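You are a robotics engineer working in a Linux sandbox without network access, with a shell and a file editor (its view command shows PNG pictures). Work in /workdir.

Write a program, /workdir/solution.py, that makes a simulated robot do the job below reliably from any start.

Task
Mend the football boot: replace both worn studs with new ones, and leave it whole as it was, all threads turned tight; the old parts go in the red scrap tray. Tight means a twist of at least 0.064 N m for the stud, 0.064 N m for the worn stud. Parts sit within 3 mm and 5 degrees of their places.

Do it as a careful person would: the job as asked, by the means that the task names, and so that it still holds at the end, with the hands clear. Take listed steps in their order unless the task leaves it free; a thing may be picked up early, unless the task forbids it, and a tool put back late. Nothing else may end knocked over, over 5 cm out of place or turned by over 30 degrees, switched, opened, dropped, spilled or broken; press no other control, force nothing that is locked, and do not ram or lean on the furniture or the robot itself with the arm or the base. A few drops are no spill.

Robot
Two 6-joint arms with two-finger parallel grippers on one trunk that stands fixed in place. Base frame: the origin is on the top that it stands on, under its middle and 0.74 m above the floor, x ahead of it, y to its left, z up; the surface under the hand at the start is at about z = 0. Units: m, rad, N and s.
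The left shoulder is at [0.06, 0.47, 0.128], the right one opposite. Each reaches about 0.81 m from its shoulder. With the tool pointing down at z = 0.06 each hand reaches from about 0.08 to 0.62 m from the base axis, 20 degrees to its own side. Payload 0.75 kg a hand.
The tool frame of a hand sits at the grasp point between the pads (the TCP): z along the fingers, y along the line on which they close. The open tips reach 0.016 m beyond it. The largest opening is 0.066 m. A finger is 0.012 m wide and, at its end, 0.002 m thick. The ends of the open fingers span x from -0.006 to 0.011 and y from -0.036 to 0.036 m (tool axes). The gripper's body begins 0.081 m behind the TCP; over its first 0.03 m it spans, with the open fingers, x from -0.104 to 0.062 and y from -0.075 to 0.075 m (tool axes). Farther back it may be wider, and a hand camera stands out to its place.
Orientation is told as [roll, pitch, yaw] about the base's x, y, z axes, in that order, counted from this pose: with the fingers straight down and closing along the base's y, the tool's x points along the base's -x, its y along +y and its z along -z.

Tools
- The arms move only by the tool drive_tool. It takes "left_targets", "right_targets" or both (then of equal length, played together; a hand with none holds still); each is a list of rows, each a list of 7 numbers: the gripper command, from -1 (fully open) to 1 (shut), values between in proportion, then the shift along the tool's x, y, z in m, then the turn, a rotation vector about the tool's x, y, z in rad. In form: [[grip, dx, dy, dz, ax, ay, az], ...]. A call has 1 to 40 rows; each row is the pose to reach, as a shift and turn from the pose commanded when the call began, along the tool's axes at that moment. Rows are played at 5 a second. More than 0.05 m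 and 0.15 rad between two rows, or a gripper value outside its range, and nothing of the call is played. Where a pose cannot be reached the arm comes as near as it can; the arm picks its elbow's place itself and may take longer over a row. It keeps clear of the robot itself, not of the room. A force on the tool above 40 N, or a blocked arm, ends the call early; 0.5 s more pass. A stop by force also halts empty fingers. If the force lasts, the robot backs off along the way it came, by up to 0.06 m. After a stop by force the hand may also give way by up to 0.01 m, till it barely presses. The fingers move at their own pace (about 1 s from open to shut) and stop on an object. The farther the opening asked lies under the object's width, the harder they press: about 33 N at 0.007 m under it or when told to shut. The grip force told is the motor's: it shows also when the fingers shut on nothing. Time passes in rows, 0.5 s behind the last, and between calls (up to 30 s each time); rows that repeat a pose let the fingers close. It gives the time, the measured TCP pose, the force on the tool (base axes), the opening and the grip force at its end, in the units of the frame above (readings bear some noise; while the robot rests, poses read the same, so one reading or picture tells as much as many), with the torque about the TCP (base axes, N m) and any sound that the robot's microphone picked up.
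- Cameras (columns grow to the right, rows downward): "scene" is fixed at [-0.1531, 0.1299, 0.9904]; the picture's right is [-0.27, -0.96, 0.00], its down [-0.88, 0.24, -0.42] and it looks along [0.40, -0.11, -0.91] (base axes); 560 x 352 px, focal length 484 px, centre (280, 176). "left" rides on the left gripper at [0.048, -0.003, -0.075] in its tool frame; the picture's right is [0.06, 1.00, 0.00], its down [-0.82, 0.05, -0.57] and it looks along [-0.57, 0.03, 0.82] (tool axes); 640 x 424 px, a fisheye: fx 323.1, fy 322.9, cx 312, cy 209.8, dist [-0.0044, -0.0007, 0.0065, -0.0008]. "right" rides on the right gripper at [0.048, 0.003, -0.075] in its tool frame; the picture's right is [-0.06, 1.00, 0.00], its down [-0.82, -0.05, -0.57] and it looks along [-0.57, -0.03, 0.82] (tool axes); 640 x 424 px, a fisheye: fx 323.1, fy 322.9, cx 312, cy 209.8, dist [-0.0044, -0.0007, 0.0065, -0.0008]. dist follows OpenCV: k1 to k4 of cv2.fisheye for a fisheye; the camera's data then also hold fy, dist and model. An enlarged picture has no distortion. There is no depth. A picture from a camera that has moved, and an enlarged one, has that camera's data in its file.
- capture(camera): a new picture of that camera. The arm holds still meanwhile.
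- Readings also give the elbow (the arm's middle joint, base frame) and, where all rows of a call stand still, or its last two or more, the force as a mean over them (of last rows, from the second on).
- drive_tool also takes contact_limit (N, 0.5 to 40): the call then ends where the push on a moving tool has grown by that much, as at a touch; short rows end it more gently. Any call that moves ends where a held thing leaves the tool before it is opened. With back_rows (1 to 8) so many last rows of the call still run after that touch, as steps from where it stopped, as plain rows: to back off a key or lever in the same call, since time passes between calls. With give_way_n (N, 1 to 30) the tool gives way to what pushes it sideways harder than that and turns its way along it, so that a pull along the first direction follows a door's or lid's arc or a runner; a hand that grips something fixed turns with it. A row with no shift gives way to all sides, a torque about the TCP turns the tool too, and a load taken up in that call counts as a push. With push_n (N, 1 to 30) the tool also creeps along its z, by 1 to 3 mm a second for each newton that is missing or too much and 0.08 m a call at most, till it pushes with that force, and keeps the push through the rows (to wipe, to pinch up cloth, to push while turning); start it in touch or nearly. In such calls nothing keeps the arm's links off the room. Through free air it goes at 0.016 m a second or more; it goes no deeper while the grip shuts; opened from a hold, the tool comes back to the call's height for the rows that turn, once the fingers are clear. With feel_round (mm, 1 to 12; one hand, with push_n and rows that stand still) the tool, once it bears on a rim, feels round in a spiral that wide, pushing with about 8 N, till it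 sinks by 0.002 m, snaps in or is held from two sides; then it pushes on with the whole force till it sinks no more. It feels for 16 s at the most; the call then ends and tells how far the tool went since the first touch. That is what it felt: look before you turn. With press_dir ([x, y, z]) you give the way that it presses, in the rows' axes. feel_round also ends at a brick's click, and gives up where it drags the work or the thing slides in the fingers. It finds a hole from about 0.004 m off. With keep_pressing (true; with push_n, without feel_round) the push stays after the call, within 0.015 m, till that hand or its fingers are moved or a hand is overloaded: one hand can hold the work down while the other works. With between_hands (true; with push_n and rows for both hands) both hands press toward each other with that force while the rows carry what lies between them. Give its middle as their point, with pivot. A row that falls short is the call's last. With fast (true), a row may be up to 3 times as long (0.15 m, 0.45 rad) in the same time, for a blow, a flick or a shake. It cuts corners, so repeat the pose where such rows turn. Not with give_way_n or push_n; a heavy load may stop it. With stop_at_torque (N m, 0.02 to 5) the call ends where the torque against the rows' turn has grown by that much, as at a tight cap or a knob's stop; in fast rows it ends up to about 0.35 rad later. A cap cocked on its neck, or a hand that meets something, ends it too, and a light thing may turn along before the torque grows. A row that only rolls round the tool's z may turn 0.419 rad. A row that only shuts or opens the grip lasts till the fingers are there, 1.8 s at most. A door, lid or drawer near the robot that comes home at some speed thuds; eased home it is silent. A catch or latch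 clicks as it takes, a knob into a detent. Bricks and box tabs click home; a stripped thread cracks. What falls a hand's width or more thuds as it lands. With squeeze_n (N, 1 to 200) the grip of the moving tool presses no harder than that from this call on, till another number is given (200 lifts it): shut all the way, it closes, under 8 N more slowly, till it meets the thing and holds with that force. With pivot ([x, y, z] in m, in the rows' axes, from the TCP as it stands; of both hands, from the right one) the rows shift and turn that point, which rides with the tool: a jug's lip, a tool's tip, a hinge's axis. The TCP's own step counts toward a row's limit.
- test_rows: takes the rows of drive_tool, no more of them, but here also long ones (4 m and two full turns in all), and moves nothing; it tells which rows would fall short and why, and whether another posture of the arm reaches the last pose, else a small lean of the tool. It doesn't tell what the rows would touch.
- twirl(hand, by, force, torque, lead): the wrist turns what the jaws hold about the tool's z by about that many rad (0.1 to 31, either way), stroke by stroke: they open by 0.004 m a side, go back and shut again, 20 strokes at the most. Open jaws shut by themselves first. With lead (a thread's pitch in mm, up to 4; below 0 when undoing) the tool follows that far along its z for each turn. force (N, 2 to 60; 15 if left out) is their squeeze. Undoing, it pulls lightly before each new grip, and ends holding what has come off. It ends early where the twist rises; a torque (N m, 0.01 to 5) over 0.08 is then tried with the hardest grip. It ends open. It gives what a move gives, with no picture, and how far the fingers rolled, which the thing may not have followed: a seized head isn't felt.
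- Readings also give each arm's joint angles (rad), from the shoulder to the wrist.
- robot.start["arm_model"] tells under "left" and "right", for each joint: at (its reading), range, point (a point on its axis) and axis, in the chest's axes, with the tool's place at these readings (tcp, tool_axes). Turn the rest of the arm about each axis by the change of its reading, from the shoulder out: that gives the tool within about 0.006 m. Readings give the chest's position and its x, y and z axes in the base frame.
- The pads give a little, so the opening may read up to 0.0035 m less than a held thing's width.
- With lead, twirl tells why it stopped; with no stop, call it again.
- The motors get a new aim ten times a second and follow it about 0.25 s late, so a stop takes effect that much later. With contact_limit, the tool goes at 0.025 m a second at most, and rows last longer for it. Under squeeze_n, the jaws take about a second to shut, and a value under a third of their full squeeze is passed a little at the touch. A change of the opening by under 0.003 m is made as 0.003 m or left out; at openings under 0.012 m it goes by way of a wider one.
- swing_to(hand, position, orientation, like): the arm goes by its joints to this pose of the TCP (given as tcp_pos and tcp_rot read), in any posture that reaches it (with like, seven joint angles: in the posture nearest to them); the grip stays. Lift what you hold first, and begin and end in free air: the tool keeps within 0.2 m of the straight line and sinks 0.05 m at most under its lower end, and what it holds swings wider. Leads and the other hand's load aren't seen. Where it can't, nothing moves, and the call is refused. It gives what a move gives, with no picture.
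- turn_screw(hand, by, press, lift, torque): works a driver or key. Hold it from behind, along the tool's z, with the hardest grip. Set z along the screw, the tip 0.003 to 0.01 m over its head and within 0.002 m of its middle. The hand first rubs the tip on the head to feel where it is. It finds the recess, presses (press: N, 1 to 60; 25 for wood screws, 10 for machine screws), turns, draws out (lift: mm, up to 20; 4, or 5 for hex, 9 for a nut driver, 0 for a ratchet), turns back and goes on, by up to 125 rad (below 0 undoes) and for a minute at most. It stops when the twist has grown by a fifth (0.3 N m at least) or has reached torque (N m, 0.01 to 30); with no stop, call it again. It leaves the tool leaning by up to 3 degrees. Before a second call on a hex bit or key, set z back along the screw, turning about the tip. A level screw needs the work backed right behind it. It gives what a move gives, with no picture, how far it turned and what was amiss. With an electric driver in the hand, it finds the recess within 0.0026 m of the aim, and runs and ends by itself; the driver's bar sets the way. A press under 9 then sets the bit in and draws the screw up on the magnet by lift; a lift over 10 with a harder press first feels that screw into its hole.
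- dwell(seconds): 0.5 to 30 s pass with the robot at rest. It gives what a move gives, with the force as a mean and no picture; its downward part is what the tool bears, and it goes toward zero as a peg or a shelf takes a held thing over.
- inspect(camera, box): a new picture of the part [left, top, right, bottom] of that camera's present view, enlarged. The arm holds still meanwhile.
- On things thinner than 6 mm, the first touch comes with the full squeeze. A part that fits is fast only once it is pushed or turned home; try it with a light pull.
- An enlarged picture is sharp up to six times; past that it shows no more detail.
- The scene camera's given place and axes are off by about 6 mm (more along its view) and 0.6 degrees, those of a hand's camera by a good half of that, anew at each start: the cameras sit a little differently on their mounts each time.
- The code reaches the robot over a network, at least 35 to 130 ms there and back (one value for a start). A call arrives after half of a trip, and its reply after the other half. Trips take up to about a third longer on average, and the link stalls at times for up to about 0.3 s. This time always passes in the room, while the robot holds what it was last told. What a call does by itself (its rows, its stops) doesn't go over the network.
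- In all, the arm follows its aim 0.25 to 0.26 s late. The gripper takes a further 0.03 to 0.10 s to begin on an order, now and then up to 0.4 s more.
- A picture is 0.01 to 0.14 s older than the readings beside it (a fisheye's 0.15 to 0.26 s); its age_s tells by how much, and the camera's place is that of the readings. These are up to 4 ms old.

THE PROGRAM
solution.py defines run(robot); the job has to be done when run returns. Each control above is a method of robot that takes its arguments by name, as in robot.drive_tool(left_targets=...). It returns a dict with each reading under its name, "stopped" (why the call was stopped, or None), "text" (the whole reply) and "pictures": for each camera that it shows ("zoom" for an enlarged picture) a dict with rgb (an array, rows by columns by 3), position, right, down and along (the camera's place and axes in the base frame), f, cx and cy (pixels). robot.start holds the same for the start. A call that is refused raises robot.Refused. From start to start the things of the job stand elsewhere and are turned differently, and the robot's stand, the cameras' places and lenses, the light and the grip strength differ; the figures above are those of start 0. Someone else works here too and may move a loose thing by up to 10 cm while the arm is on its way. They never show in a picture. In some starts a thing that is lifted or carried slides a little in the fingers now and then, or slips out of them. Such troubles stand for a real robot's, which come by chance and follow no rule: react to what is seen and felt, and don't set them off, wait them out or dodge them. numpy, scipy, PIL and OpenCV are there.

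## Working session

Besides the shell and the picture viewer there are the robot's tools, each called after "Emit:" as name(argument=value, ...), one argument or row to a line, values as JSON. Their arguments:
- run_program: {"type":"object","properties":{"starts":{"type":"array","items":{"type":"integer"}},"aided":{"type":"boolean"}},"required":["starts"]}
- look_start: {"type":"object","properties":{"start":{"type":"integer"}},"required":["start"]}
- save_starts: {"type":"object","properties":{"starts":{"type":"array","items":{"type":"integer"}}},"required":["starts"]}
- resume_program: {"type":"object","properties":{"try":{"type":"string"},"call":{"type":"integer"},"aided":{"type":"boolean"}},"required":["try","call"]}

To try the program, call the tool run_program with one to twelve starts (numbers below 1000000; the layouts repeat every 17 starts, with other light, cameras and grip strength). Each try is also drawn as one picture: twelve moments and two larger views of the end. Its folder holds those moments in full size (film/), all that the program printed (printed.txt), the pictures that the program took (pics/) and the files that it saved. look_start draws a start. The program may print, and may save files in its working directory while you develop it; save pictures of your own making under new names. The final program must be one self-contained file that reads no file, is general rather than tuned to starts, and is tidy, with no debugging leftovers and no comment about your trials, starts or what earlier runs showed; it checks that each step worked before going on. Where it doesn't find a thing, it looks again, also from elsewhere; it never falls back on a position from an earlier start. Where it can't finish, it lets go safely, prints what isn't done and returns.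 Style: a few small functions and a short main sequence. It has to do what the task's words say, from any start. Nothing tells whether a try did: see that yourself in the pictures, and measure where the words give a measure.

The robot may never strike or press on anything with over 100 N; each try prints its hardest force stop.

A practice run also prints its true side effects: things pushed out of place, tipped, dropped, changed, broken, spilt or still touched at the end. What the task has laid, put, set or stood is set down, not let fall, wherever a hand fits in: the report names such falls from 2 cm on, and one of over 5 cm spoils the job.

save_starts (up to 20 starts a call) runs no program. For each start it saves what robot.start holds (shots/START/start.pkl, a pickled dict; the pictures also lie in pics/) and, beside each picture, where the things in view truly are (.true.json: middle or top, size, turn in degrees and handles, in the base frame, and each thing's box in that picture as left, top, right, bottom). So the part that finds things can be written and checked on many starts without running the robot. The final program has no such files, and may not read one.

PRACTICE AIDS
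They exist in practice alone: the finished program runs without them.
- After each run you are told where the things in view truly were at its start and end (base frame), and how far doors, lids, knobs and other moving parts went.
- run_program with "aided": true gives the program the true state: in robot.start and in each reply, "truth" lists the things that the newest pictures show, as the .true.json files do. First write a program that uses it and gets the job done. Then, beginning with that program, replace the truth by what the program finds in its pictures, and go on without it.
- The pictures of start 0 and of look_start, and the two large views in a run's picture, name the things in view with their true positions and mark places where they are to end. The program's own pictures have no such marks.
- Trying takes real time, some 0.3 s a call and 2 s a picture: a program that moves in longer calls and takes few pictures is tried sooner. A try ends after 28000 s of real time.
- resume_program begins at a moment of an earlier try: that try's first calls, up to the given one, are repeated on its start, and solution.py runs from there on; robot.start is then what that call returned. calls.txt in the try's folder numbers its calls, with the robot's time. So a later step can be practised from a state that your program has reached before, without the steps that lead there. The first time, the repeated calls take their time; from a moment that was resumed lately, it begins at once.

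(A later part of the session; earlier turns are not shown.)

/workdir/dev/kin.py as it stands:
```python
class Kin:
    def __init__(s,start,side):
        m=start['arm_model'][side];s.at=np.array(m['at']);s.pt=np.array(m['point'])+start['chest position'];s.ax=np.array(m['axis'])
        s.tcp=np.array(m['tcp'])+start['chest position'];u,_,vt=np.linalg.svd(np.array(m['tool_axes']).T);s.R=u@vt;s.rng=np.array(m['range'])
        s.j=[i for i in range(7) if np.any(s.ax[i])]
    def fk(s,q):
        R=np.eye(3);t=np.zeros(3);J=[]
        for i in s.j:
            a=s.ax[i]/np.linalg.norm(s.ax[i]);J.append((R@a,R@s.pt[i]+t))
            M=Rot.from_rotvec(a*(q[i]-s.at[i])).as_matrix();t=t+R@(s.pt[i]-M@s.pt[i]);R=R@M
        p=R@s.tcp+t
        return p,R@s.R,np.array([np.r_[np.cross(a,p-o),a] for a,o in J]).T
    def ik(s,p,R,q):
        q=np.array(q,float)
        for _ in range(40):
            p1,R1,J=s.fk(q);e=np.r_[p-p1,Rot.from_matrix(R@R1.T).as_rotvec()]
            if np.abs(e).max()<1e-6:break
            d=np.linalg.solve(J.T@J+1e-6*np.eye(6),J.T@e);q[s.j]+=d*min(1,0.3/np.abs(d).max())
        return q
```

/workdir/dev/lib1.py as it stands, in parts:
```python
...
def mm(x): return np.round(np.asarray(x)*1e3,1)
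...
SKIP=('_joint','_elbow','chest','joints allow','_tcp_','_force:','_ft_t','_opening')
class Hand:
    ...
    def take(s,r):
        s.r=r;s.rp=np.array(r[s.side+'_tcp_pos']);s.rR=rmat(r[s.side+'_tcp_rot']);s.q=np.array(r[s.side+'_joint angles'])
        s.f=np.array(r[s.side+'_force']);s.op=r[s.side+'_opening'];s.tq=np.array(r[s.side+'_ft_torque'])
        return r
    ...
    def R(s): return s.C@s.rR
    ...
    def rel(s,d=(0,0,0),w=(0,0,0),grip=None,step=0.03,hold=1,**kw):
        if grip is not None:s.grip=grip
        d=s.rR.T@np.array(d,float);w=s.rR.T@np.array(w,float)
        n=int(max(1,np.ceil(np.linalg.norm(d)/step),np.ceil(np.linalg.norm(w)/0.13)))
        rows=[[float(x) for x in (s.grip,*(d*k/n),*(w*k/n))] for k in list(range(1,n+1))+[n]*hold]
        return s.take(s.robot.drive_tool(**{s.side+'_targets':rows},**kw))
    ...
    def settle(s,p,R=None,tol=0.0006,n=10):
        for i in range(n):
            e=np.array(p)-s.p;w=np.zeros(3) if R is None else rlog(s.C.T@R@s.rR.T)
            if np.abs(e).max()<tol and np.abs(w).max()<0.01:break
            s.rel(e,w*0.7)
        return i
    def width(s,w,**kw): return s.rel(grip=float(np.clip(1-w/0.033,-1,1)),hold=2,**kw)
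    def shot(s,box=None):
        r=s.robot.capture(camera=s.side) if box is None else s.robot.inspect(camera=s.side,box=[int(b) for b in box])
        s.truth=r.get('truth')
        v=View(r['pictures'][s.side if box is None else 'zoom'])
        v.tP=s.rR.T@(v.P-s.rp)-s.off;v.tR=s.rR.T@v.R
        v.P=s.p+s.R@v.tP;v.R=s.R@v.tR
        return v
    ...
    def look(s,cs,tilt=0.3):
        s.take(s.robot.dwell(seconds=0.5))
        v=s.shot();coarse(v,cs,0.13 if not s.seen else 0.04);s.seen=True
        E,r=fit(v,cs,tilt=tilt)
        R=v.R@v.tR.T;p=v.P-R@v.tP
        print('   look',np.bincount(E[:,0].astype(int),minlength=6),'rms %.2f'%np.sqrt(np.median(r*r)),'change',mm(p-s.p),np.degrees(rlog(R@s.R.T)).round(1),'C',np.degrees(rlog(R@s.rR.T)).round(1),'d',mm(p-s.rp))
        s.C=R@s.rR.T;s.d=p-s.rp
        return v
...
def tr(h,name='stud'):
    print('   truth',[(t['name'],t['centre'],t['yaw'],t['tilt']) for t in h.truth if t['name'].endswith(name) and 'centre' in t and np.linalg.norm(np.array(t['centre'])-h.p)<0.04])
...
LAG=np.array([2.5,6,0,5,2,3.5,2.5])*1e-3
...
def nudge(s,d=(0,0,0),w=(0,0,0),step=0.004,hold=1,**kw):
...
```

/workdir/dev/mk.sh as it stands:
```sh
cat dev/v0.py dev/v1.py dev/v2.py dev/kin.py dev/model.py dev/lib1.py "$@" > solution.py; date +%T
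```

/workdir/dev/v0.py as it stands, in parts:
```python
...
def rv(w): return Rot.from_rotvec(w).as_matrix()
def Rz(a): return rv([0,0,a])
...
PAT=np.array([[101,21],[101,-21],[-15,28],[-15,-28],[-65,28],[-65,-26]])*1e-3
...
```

```bash
cd /workdir; head -n 48 runs/011_start0/printed.txt | cut -c1-140; tail -1 runs/011_start0/calls.txt
```

```text
   look [ 5 63 33 44 26 39] rms 0.09 change [-0.8  0.5  0.2] [ 0.  -0.2  0.6] C [ 3.8  1.4 -3.6] d [-7.7  5.8  0.4]
   in hand [-1.4  0.4 18.2] [-1.5  0. ] q 0.92 stud at [ 244.7 -108.7  192.9] axis [0.1 0.7]
== offset 0.003 0
   look [39 36  0 41 22 15] rms 0.09 change [0.4 0.2 0.3] [-0.  -0.  -0.3] C [ 3.8  1.4 -3.9] d [-7.4  6.   0.8]
      e [ 0.1  1.3 -0.1] [ 0.5 -0.1  0.3]
      e [-1.  -1.4 -0. ] [-0.3  0.2 -0. ]
      e [ 0.2 -0.2  1.2] [ 0.  -0.1 -0. ]
      e [0.7 1.4 0.1] [ 0.4 -0.3 -0. ]
      e [-1.5 -0.3 -0.2] [-0.2  0.4 -0.1]
      e [ 1.   0.8 -0.2] [ 0.1 -0.3  0.4]
      e [-0.3 -0.2 -0.2] [-0.2  0.  -0.3]
6
   hover shank end [3.3 0.3 3.2] F [0.4 0.5 0.2]
   down shank end [3.  0.3 1.1] F [0.6 2.1 0.7]
   down shank end [ 2.9 -0.2  0.4] F [0.7 0.8 2.6]
   down shank end [3.  0.1 0.4] F [-0.6 -0.1  5.3]
   down shank end [3.2 0.4 0.4] F [-0.3 -1.2  8.6]
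   down shank end [3.3 0.6 0.4] F [0.5 0.2 8.5]
   down shank end [3.4 0.6 0.5] F [-0.9  0.7  9.2]
   down shank end [3.5 0.8 0.4] F [-0.2  0.2 10.9]
   look [29 39  0 40 22 14] rms 0.08 change [0.1 0.1 0.1] [ 0.1  0.1 -0. ] C [ 3.8  1.5 -4. ] d [-7.3  6.2  0.8]
   end shank end [3.6 1.1 0.4] F [0.4 1.1 9.9]
   in hand [-1.2  0.2 18.5] [-1.4  0.1] q 0.95 stud at [ 248.1 -108.8  153.1] axis [-0.5 -1. ]
   truth [('stud', [0.247, -0.109, 0.159], 8.0, 1)]
== offset 0 0.002
   look [43 32  0 40 20 17] rms 0.10 change [ 0.  -0.1 -0.3] [-0.  0.  0.] C [ 3.8  1.5 -3.9] d [-7.3  6.1  0.5]
9
   hover shank end [0.5 2.3 2.8] F [0.7 2.7 0.3]
   down shank end [0.4 1.3 0.1] F [ 0.5  3.1 -0.5]
   down shank end [0.5 1.2 0.2] F [-1.1 -2.   3.8]
   down shank end [0.5 1.3 0.2] F [-2.3 -5.2  9. ]
   down shank end [ 0.7  1.3 -0.3] F [-0.6 -4.7 14.6]
   down shank end [ 0.7  1.4 -0.4] F [-1.7 -3.6 16.7]
   down shank end [ 0.8  1.5 -0.4] F [-1.3 -3.5 17.1]
   down shank end [ 0.8  1.3 -0.4] F [-1.7 -5.9 19.4]
   look [38 35  0 40 22 14] rms 0.09 change [ 0.5 -0.4  0. ] [ 0. -0.  0.] C [ 3.8  1.5 -3.9] d [-6.8  5.6  0.5]
   end shank end [ 1.3  0.9 -0.4] F [-0.8 -4.7 19.9]
   in hand [ 0.2  0.4 18.3] [-2.3  0.1] q 0.89 stud at [ 244.7 -109.3  152.7] axis [0.  0.1]
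   truth [('stud', [0.243, -0.109, 0.159], 19.0, 0)]
== offset -0.0013 0
   look [43 36  0 41 20 20] rms 0.10 change [0.5 0.5 0.1] [-0.  -0.   0.2] C [ 3.8  1.5 -3.7] d [-6.3  6.1  0.6]
11
   hover shank end [-0.9 -0.2  4. ] F [-1.2 -2.4 -1.4]
   down shank end [-0.4  1.1  3.6] F [0.9 0.5 2. ]
   down shank end [-1.  -0.3  0.3] F [1.3 2.1 2.2]
   down shank end [-1.  -0.2  0.3] F [1.9 1.1 3.4]
   down shank end [-1.  -0.2  0.2] F [1.2 0.9 3.4]
   down shank end [-0.9 -0.3  0.2] F [1.6 0.6 5. ]
261 475.4 s inspect
```

```bash
cd /workdir
cat > dev/t6.py <<'E'
import pickle,numpy as np,sys
np.set_printoptions(precision=1,suppress=True,linewidth=170)
J=np.array(pickle.load(open(sys.argv[1],'rb')))*1e3
for j in (0,1,3,4,5):
    print('joint',j,' '.join('%.0f/%.0f/%.0f'%tuple(x) for x in J[:34,:,j]))
E
python3 dev/t6.py runs/011_start0/jl.pkl
cat >> dev/lib1.py <<'E'
def roll(h,a,dz=0,rate=0.4,hold=1,**kw):
    n=int(np.ceil(abs(a)/rate))
    rows=[[float(h.grip),0.,0.,float(dz*k/n),0.,0.,float(a*k/n)] for k in list(range(1,n+1))+[n]*hold]
    return h.take(h.robot.drive_tool(**{h.side+'_targets':rows},**kw))
def brief(h,tag):
    print(f"[{h.r['t']:.0f}]",tag,'p',mm(h.p),'yaw %.0f'%np.degrees(np.arctan2(-h.R[0,1],h.R[1,1])),'F',h.f,'tz',h.tq[2],'op',mm(h.op),'ff',h.r[h.side+'_finger_force'],(h.r['stopped'] or '')[:90],[l for l in h.r['text'].split('\n') if 'sound' in l or 'hear' in l or 'reach' in l])
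E
cat > dev/e10.py <<'E'
def run(robot):
    A=Hand(robot,'right');A.off=np.array([4.24,-0.2,-2.27])*1e-3;A.C=rv(np.radians([3.8,1.6,-3.2]));A.d=np.array([-4.7,7.7,0.6])*1e-3;A.seen=True
    cs=PAT@Rz(np.radians(-52))[:2,:2].T+[0.199,-0.017];by=np.radians(-52)
    A.grip=1;A.rel([0,0,0.004]);brief(A,'unload');A.width(0.024);brief(A,'open');robot.dwell(seconds=5);A.look(cs,0.02);tr(A)
    yaw=by+np.pi/2+np.pi/3
    roll(A,-np.pi/3)
    for k in range(18):
        h=max(0,0.005-k/3*0.001)
        A.settle([*cs[1],0.148+h+0.0205],tol=0.001,n=5)
        A.rel(grip=1,hold=0,squeeze_n=12);brief(A,'shut')
        roll(A,2*np.pi/3,stop_at_torque=0.08);brief(A,'turned');st=A.r['stopped']
        A.width(0.022)
        if k%3==0 or k>13: A.look(cs,0.02);tr(A)
        if st:break
        roll(A,-2*np.pi/3)
E
sh dev/mk.sh dev/e10.py
```

```text
joint 0 -10/-2/-8 -2/-0/-5 3/5/-0 3/0/4 -2/-5/-1 -0/-0/-0 -0/-0/-0 -0/-0/-0 0/0/-0 0/0/1 -1/-0/-1 0/0/-0 1/0/0 0/0/0 0/0/-1 1/0/-0 1/0/0 0/0/-1 0/0/0 -0/-0/1 -0/-0/-1 -0/-0/0 -0/-0/-0 -0/-0/0 -0/-0/0 -0/-0/1 10/4/10 -0/-0/0 -1/-0/0 -1/-3/0 -1/-0/-2 1/0/1 -0/-0/-3 3/5/5
joint 1 2/6/9 -7/-12/1 -8/-0/-4 -4/-0/-7 2/12/1 2/0/-1 3/0/1 2/0/-1 3/0/1 2/0/5 -3/-12/-1 -2/-0/-1 -2/-0/-1 -1/-0/1 -2/-0/-1 -1/-0/-2 1/0/-0 1/11/-1 -1/-0/2 -0/-0/-1 1/0/-1 1/0/-2 1/0/-2 1/0/-3 1/0/-1 -4/-1/3 7/0/4 4/0/4 -0/-0/1 -2/-10/-0 -2/-0/-0 -2/-0/-1 -1/-0/0 -1/-0/-1
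joint 3 117/5/106 11/0/10 2/0/1 1/0/4 -3/-10/-3 -0/-0/-4 4/10/2 2/0/9 -7/-10/-1 -6/-0/-13 7/10/6 1/0/4 2/0/1 1/0/3 -1/-10/-2 1/10/1 -0/-0/0 -1/-0/1 5/2/4 4/0/3 2/0/1 3/0/2 3/0/3 3/0/3 3/0/2 -22/-10/-23 -4/-0/-2 -2/-0/2 -4/-10/-12 9/10/1 8/0/8 0/0/9 -9/-10/-7 -2/-0/-2
joint 4 4/2/3 0/0/2 -2/-4/1 -3/-0/-1 -2/-0/-3 1/4/-0 2/0/-0 2/0/1 1/0/1 0/0/-1 2/0/6 -4/-4/-5 1/4/0 1/0/2 -2/-4/-0 -1/-0/-6 5/4/8 -4/-4/-2 -0/-0/1 -0/-0/-2 -0/-0/1 -0/-0/-1 -0/-0/1 -0/-0/-1 -0/-0/-1 0/0/-1 -2/-3/-4 2/4/0 2/0/2 -1/-0/-3 2/4/10 -7/-4/-12 5/4/8 -3/-4/-1
joint 5 -131/-4/-130 -1/-0/2 -3/-7/-8 5/7/-1 6/0/8 -2/-7/-2 -0/-0/2 -2/-7/-13 11/7/4 6/0/17 -10/-7/-15 5/7/9 -9/-7/-16 7/7/5 2/0/11 -9/-7/-15 5/7/10 -5/-7/-9 -4/-0/-4 -4/-0/-2 -4/-0/-3 -4/-0/-4 -4/-0/-4 -4/-0/-5 -4/-0/-3 26/7/31 5/0/2 2/0/0 2/0/3 -1/-7/0 -1/-0/-2 1/7/-1 2/0/2 0/0/1
04:15:43
```

Emit:
resume_program(
  try="runs/011_start0",
  call=261,
  aided=true,
)

```text
start 0: the program ran to its end; ended at 632 s after 108 calls; force stops 0; side effects: none; picture: runs/012_start0/film.png
truly, at the start (base frame, m): football boot middle [0.199, -0.017, 0.074], turned -52.0 degrees; stud middle [0.292, -0.234, 0.037], turned -74.0 degrees; stud middle [0.277, -0.083, 0.154], turned -52.0 degrees; stud middle [0.167, -0.022, 0.154], turned -52.0 degrees; stud middle [0.305, -0.282, 0.037], turned -74.0 degrees; stud middle [0.138, 0.019, 0.154], turned -52.0 degrees; stud middle [0.181, 0.052, 0.154], turned -52.0 degrees; worn stud middle [0.244, -0.109, 0.152], turned -52.0 degrees; worn stud middle [0.212, 0.013, 0.152], turned -52.0 degrees; red scrap tray top [0.323, 0.265, 0.004], turned -69.0 degrees; stud block middle [0.298, -0.258, 0.015], turned -74.0 degrees; red scrap tray middle [0.323, 0.265, 0.013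], turned -69.0 degrees
truly, at the end (base frame, m): football boot middle [0.197, -0.018, 0.074], turned -53.0 degrees; stud middle [0.241, -0.111, 0.154], turned 78.0 degrees; stud middle [0.275, -0.086, 0.154], turned -53.0 degrees; stud middle [0.166, -0.023, 0.154], turned -53.0 degrees; stud middle [0.303, -0.286, 0.037], turned -72.0 degrees; stud middle [0.137, 0.018, 0.154], turned -53.0 degrees; stud middle [0.18, 0.051, 0.154], turned -53.0 degrees; worn stud middle [0.198, -0.33, 0.01], turned 59.0 degrees; worn stud middle [0.21, 0.011, 0.152], turned -53.0 degrees; red scrap tray top [0.323, 0.265, 0.004], turned -69.0 degrees; stud block middle [0.295, -0.262, 0.015], turned -72.0 degrees; red scrap tray middle [0.323, 0.265, 0.013], turned -69.0 degrees
-0.  -0.1] [-0.3 -0.1  1.4] C [ 3.9  1.8 -0.4] d [-4.3  7.9  0.2]
   truth [('stud', [0.241, -0.111, 0.156], -82.0, 0)]
[573] shut p [ 244.6 -109.6  170.9] yaw 101 F [-0.5 -2.  -0.5] tz 0.02 op 12.4 ff 9.5  []
[575] turned p [ 244.6 -109.7  170.8] yaw -19 F [-0.3  0.4  1.2] tz 0.02 op 12.4 ff 9.9  []
[582] shut p [ 244.4 -108.8  170.5] yaw 101 F [0.5 0.3 4.3] tz -0.02 op 12.4 ff 9.9  []
[584] turned p [ 245.5 -109.9  170.2] yaw -19 F [-0.4 -1.8  4.7] tz 0.01 op 12.4 ff 10.2  []
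[588] shut p [ 244.8 -108.9  169.8] yaw 101 F [ 0.2 -0.1  1. ] tz 0.0 op 12.4 ff 10.2  []
[590] turned p [ 245.5 -109.8  169.6] yaw -19 F [-0.8 -2.2  1.3] tz 0.05 op 12.4 ff 9.8  []
   look [ 0 44  0  0  0  0] rms 0.12 change [ 0.   0.1 -0. ] [0.1 0.3 0.2] C [ 3.9  2.1 -0.2] d [-4.2  8.   0.2]
   truth [('stud', [0.241, -0.111, 0.155], -83.0, 0)]
[597] shut p [ 244.6 -109.   169.3] yaw 101 F [0.4 1.3 2.2] tz -0.01 op 12.4 ff 10.2  []
[599] turned p [ 245.3 -109.6  169.2] yaw -19 F [-0.2 -1.6  0.7] tz 0.01 op 12.4 ff 10.0  []
[604] shut p [ 244.8 -109.3  169.2] yaw 101 F [-0.9 -1.3  0.3] tz 0.03 op 12.4 ff 11.1  []
[606] turned p [ 244.9 -109.5  169.1] yaw -19 F [-0.2 -1.   0.2] tz 0.01 op 12.4 ff 11.5  []
   look [ 1 44  0  0  0  0] rms 0.09 change [-0.1 -0.1  0. ] [ 0.4 -0.1  0.7] C [4.3 2.1 0.5] d [-4.3  7.9  0.2]
   truth [('stud', [0.241, -0.111, 0.155], 38.0, 0)]
[612] shut p [ 244.6 -108.9  169. ] yaw 101 F [0.1 1.3 3. ] tz -0.03 op 12.4 ff 11.3  []
[614] turned p [ 245.3 -109.9  169. ] yaw -18 F [ 0.  -2.5  1.2] tz 0.04 op 12.4 ff 11.4  []
   look [ 0 43  0  0  0  0] rms 0.08 change [-0.   0.  -0.1] [ 0.  -0.1  0.2] C [4.3 2.  0.7] d [-4.3  7.9  0.2]
   truth [('stud', [0.241, -0.111, 0.155], -82.0, 0)]
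[620] shut p [ 244.6 -109.5  169.1] yaw 102 F [ 0.4  0.6 -0.1] tz 0.01 op 12.4 ff 9.4  []
[622] turned p [ 244.8 -109.8  169. ] yaw -18 F [-0.3 -1.4 -0.1] tz 0.04 op 12.4 ff 9.9  []
   look [ 0 43  0  0  0  0] rms 0.08 change [0.  0.  0.1] [-0.2  0.1  0.2] C [4.1 2.1 0.9] d [-4.3  7.9  0.3]
   truth [('stud', [0.241, -0.111, 0.154], 158.0, 0)]
[628] shut p [ 244.5 -109.1  169.1] yaw 102 F [ 0.6 -0.1  1.2] tz 0.04 op 12.4 ff 9.8  []
[630] turned p [ 245.3 -109.2  169.2] yaw 22 F [-0.1 -1.3  0.3] tz -0.06 op 12.7 ff 8.9 stopped in row 6 (right hand): the torque grew by the amount asked; the commanded pose is  []
   look [27 49 39 34 10  0] rms 0.10 change [-0.5 -0.3  0.4] [-0.4 -0.4 -4.2] C [ 3.8  1.6 -3.2] d [-4.9  7.6  0.7]
   truth [('stud', [0.241, -0.111, 0.154], 78.0, 0)]
```

```bash
cd /workdir; head -n 22 runs/012_start0/printed.txt | cut -c1-140; tail -1 runs/012_start0/calls.txt
```

```text
[476] unload p [ 244.5 -109.8  171.6] yaw 37 F [ 2.3  3.1 -0.3] tz -0.05 op 12.1 ff 19.4  []
[478] open p [ 243.8 -109.4  171.5] yaw 38 F [0.1 1.4 1.4] tz -0.01 op 24.2 ff 0.0  []
   look [42 49  0 40  1 16] rms 0.12 change [-0.2 -0.4 -0.1] [ 0.1 -0.1 -0. ] C [ 4.   1.5 -3.2] d [-4.9  7.3  0.5]
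   truth [('stud', [0.241, -0.111, 0.159], 37.0, 0)]
[490] shut p [ 244.2 -110.1  174. ] yaw 98 F [-2.  -2.4  3.3] tz 0.01 op 12.4 ff 9.7  []
[492] turned p [ 244.4 -110.2  173.9] yaw -22 F [-1.1 -2.6  4.2] tz 0.01 op 12.4 ff 9.9  []
   look [ 2 46  0  0  0  0] rms 0.08 change [ 0.1  0.7 -0.3] [ 0.1 -0.2  0.8] C [ 4.1  1.4 -2.4] d [-4.7  7.9  0.2]
   truth [('stud', [0.241, -0.111, 0.159], -82.0, 0)]
[501] shut p [ 244.4 -110.   170.8] yaw 99 F [1.3 2.6 0.3] tz -0.01 op 12.4 ff 11.3  []
[503] turned p [ 243.9 -109.3  170.7] yaw -21 F [0.2 3.7 1.6] tz 0.02 op 12.4 ff 11.4  []
[510] shut p [ 244.3 -109.8  176. ] yaw 99 F [-2.  -1.3  0.7] tz 0.0 op 12.4 ff 9.6  []
[512] turned p [ 244.3 -109.8  175.9] yaw -21 F [-0.6 -0.3  0.1] tz -0.02 op 12.4 ff 9.7  []
[517] shut p [ 244.3 -109.4  172.7] yaw 98 F [0.1 1.5 1.6] tz -0.03 op 12.4 ff 10.3  []
[519] turned p [ 244.4 -109.6  172.6] yaw -21 F [0.9 1.5 1.5] tz 0.02 op 12.4 ff 10.3  []
   look [ 1 49  0  0  0  0] rms 0.09 change [ 0.2 -0.1  0.4] [0.1 0.1 1.8] C [ 4.2  1.5 -0.6] d [-4.5  7.8  0.5]
   truth [('stud', [0.241, -0.111, 0.158], -82.0, 0)]
[526] shut p [ 244.5 -109.6  173.2] yaw 100 F [-1.  -0.7  0.5] tz -0.01 op 12.4 ff 10.1  []
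[528] turned p [ 244.5 -109.7  173.1] yaw -19 F [0.4 0.7 0.1] tz 0.02 op 12.4 ff 10.7  []
[534] shut p [ 244.4 -109.4  171. ] yaw 100 F [0.3 0.7 2.9] tz -0.04 op 12.4 ff 9.8  []
[536] turned p [ 244.7 -109.9  170.5] yaw -19 F [ 0.6 -1.1  3. ] tz 0.01 op 12.4 ff 9.8  []
[542] shut p [ 244.6 -110.9  170.8] yaw 100 F [-1.1 -1.2  1.3] tz -0.02 op 12.4 ff 9.8  []
[545] turned p [ 243.6 -109.4  170.7] yaw -19 F [-0.2  0.8  1. ] tz 0.01 op 12.4 ff 9.6  []
369 632.2 s capture
```

```bash
cd /workdir
cat > dev/e11.py <<'E'
def run(robot):
    A=Hand(robot,'right');A.off=np.array([4.24,-0.2,-2.27])*1e-3;A.C=rv(np.radians([3.8,1.6,-3.2]));A.d=np.array([-4.9,7.6,0.7])*1e-3;A.seen=True
    cs=PAT@Rz(np.radians(-52))[:2,:2].T+[0.199,-0.017];by=np.radians(-52)
    A.grip=1-0.022/0.033
    roll(A,-np.pi/3+0.07)
    A.settle([*cs[1],0.148+0.0205],tol=0.001,n=5)
    A.rel(grip=1,hold=2,squeeze_n=200);brief(A,'shut');y0=None
    for k in range(44):
        roll(A,0.03 if k<30 else 0.08,hold=2)
        yaw=np.degrees(np.arctan2(-A.R[0,1],A.R[1,1]))
        s=''
        if k%4==0:
            A.shot();s=[(t['name'],t['yaw'],t['centre'][2]) for t in A.truth if 'centre' in t and (t['name']=='football boot' or np.linalg.norm(np.array(t['centre'])-A.p)<0.03)]
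        print(k,'yaw %.1f'%yaw,'tz',A.tq[2],'op',mm(A.op),'ff',A.r['right_finger_force'],s,[l for l in A.r['text'].split('\n') if not any(k in l for k in SKIP+('finger_f','mean force')) and not l.startswith('t:')])
    print(A.r['text'][-300:])
E
sh dev/mk.sh dev/e11.py
```

```text
04:26:01
```

Emit:
resume_program(
  try="runs/012_start0",
  call=369,
  aided=true,
)

```text
start 0: the program ran to its end; ended at 691 s after 60 calls; force stops 0; side effects: fb stud0 is still touched; picture: runs/013_start0/film.png
truly, at the start (base frame, m): football boot middle [0.199, -0.017, 0.074], turned -52.0 degrees; stud middle [0.292, -0.234, 0.037], turned -74.0 degrees; stud middle [0.277, -0.083, 0.154], turned -52.0 degrees; stud middle [0.167, -0.022, 0.154], turned -52.0 degrees; stud middle [0.305, -0.282, 0.037], turned -74.0 degrees; stud middle [0.138, 0.019, 0.154], turned -52.0 degrees; stud middle [0.181, 0.052, 0.154], turned -52.0 degrees; worn stud middle [0.244, -0.109, 0.152], turned -52.0 degrees; worn stud middle [0.212, 0.013, 0.152], turned -52.0 degrees; red scrap tray top [0.323, 0.265, 0.004], turned -69.0 degrees; stud block middle [0.298, -0.258, 0.015], turned -74.0 degrees; red scrap tray middle [0.323, 0.265, 0.013], turned -69.0 degrees
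truly, at the end (base frame, m): football boot middle [0.197, -0.018, 0.074], turned -53.0 degrees; stud middle [0.241, -0.111, 0.154], turned 78.0 degrees; stud middle [0.275, -0.086, 0.154], turned -53.0 degrees; stud middle [0.166, -0.023, 0.154], turned -53.0 degrees; stud middle [0.303, -0.286, 0.037], turned -72.0 degrees; stud middle [0.137, 0.019, 0.154], turned -53.0 degrees; stud middle [0.18, 0.051, 0.154], turned -53.0 degrees; worn stud middle [0.198, -0.33, 0.01], turned 59.0 degrees; worn stud middle [0.21, 0.011, 0.152], turned -53.0 degrees; red scrap tray top [0.323, 0.265, 0.004], turned -69.0 degrees; stud block middle [0.295, -0.262, 0.015], turned -72.0 degrees; red scrap tray middle [0.323, 0.265, 0.013], turned -69.0 degrees
 yaw 69.5 tz 0.33 op 12.4 ff 33.1  []
4 yaw 67.9 tz 0.29 op 12.7 ff 33.1 [('football boot', -53.0, 0.074), ('stud', 78.0, 0.154)] []
5 yaw 66.2 tz 0.27 op 12.7 ff 32.8  []
6 yaw 64.2 tz 0.26 op 13.0 ff 33.1  []
7 yaw 62.5 tz 0.25 op 13.0 ff 32.5  []
8 yaw 60.9 tz 0.26 op 13.3 ff 33.3 [('football boot', -53.0, 0.074), ('stud', 78.0, 0.154)] []
9 yaw 59.0 tz 0.18 op 13.3 ff 33.4  []
10 yaw 56.8 tz 0.22 op 13.3 ff 33.0  []
11 yaw 54.9 tz 0.16 op 13.3 ff 33.0  []
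12 yaw 53.2 tz 0.18 op 13.6 ff 33.3 [('football boot', -53.0, 0.074), ('stud', 78.0, 0.154)] []
13 yaw 51.1 tz 0.14 op 13.6 ff 33.2  []
14 yaw 49.6 tz 0.1 op 13.6 ff 33.0  []
15 yaw 48.0 tz 0.13 op 13.6 ff 32.9  []
16 yaw 46.2 tz 0.1 op 13.6 ff 32.6 [('football boot', -53.0, 0.074), ('stud', 78.0, 0.154)] []
17 yaw 44.3 tz 0.1 op 13.6 ff 33.5  []
18 yaw 42.3 tz 0.09 op 13.3 ff 32.9  []
19 yaw 40.5 tz 0.02 op 13.3 ff 32.7  []
20 yaw 38.5 tz 0.04 op 13.3 ff 32.8 [('football boot', -53.0, 0.074), ('stud', 78.0, 0.154)] []
21 yaw 36.8 tz 0.0 op 13.3 ff 32.7  []
22 yaw 34.9 tz 0.03 op 13.0 ff 33.3  []
23 yaw 33.1 tz 0.0 op 13.0 ff 32.7  []
24 yaw 31.2 tz -0.06 op 12.7 ff 33.6 [('football boot', -53.0, 0.074), ('stud', 78.0, 0.154)] []
25 yaw 29.6 tz -0.02 op 12.7 ff 33.0  []
26 yaw 27.8 tz -0.03 op 12.4 ff 32.4  []
27 yaw 25.9 tz -0.09 op 12.4 ff 33.2  []
28 yaw 23.9 tz -0.16 op 12.1 ff 33.2 [('football boot', -53.0, 0.074), ('stud', 78.0, 0.154)] []
29 yaw 22.7 tz -0.08 op 12.1 ff 33.1  []
30 yaw 19.2 tz 0.09 op 11.8 ff 32.9  []
31 yaw 15.7 tz 0.3 op 12.1 ff 33.0  []
32 yaw 10.9 tz 0.26 op 12.4 ff 32.7 [('football boot', -53.0, 0.074), ('stud', 78.0, 0.154)] []
33 yaw 6.6 tz 0.26 op 12.7 ff 32.7  []
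34 yaw 1.7 tz 0.22 op 13.3 ff 33.1  []
35 yaw -3.3 tz 0.22 op 13.3 ff 33.1  []
36 yaw -8.1 tz 0.16 op 13.6 ff 32.5 [('football boot', -53.0, 0.074), ('stud', 78.0, 0.154)] []
37 yaw -12.9 tz 0.11 op 13.6 ff 32.8  []
38 yaw -17.8 tz 0.12 op 13.6 ff 32.4  []
39 yaw -22.8 tz 0.01 op 13.3 ff 33.5  []
40 yaw -27.9 tz 0.01 op 13.0 ff 32.7 [('football boot', -53.0, 0.074), ('stud', 78.0, 0.154)] []
41 yaw -32.5 tz -0.05 op 12.7 ff 32.7  []
42 yaw -37.2 tz -0.11 op 12.1 ff 32.6  []
43 yaw -40.8 tz 0.05 op 12.1 ff 33.5  []
1
right_finger_force: 33.5
right_joint angles: [1.11, 0.154, 0.0, 1.585, -0.068, 1.408, 1.777]
right_elbow: [0.107, -0.376, 0.415]
right joints allow a turn about the tool's z of: [1.222, -4.712]
chest position: [0.0001, -0.0001, 0.128]
chest axes: [[1.0, 0.0, 0.0], [0.0, 1.0, 0.0], [0.0, 0.0, 1.0]]
```

```bash
cd /workdir; head -n 16 runs/013_start0/printed.txt | cut -c1-140
```

```text
[638] shut p [ 244.5 -108.7  167.8] yaw 75 F [-0.6  0.7  6.6] tz 0.1 op 12.1 ff 33.3  []
0 yaw 74.5 tz 0.21 op 12.1 ff 33.2 [('football boot', -53.0, 0.074), ('stud', 78.0, 0.154)] []
1 yaw 73.2 tz 0.33 op 12.1 ff 33.7  []
2 yaw 71.1 tz 0.26 op 12.4 ff 33.7  []
3 yaw 69.5 tz 0.33 op 12.4 ff 33.1  []
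4 yaw 67.9 tz 0.29 op 12.7 ff 33.1 [('football boot', -53.0, 0.074), ('stud', 78.0, 0.154)] []
5 yaw 66.2 tz 0.27 op 12.7 ff 32.8  []
6 yaw 64.2 tz 0.26 op 13.0 ff 33.1  []
7 yaw 62.5 tz 0.25 op 13.0 ff 32.5  []
8 yaw 60.9 tz 0.26 op 13.3 ff 33.3 [('football boot', -53.0, 0.074), ('stud', 78.0, 0.154)] []
9 yaw 59.0 tz 0.18 op 13.3 ff 33.4  []
10 yaw 56.8 tz 0.22 op 13.3 ff 33.0  []
11 yaw 54.9 tz 0.16 op 13.3 ff 33.0  []
12 yaw 53.2 tz 0.18 op 13.6 ff 33.3 [('football boot', -53.0, 0.074), ('stud', 78.0, 0.154)] []
13 yaw 51.1 tz 0.14 op 13.6 ff 33.2  []
14 yaw 49.6 tz 0.1 op 13.6 ff 33.0  []
```

```bash
cd /workdir; ls dev runs shots | head -120; wc -l dev/*.py
```

```text
dev:
V.pkl
e1.py
e10.py
e11.py
e2.py
e3.py
e4.py
e5.py
e6.py
e7.py
e8.py
e9.py
kin.py
lay.py
lib0.py
lib1.py
m0.png
m1.png
mk.sh
model.py
mont.py
reach.py
t.png
t1.py
t2.png
t2.py
t3.py
t4.py
t5.py
t6.py
tile.py
v0.py
v1.py
v2.py

runs:
002_start0
003_start0
004_start2
004_start5
004_start6
005_start0
006_start0
007_start0
008_start0
009_start0
010_start0
011_start0
012_start0
013_start0

shots:
0
1
10
11
12
13
14
15
16
2
3
4
5
6
7
8
9
   21 dev/e1.py
   15 dev/e10.py
   15 dev/e11.py
   28 dev/e2.py
   23 dev/e3.py
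   15 dev/e4.py
   14 dev/e5.py
   11 dev/e6.py
   16 dev/e7.py
   20 dev/e8.py
   20 dev/e9.py
   19 dev/kin.py
   18 dev/lay.py
   28 dev/lib0.py
  139 dev/lib1.py
    1 dev/model.py
    6 dev/mont.py
   12 dev/reach.py
   25 dev/t1.py
   41 dev/t2.py
   10 dev/t3.py
   47 dev/t4.py
   22 dev/t5.py
    5 dev/t6.py
    8 dev/tile.py
   87 dev/v0.py
   55 dev/v1.py
   61 dev/v2.py
  782 total
```

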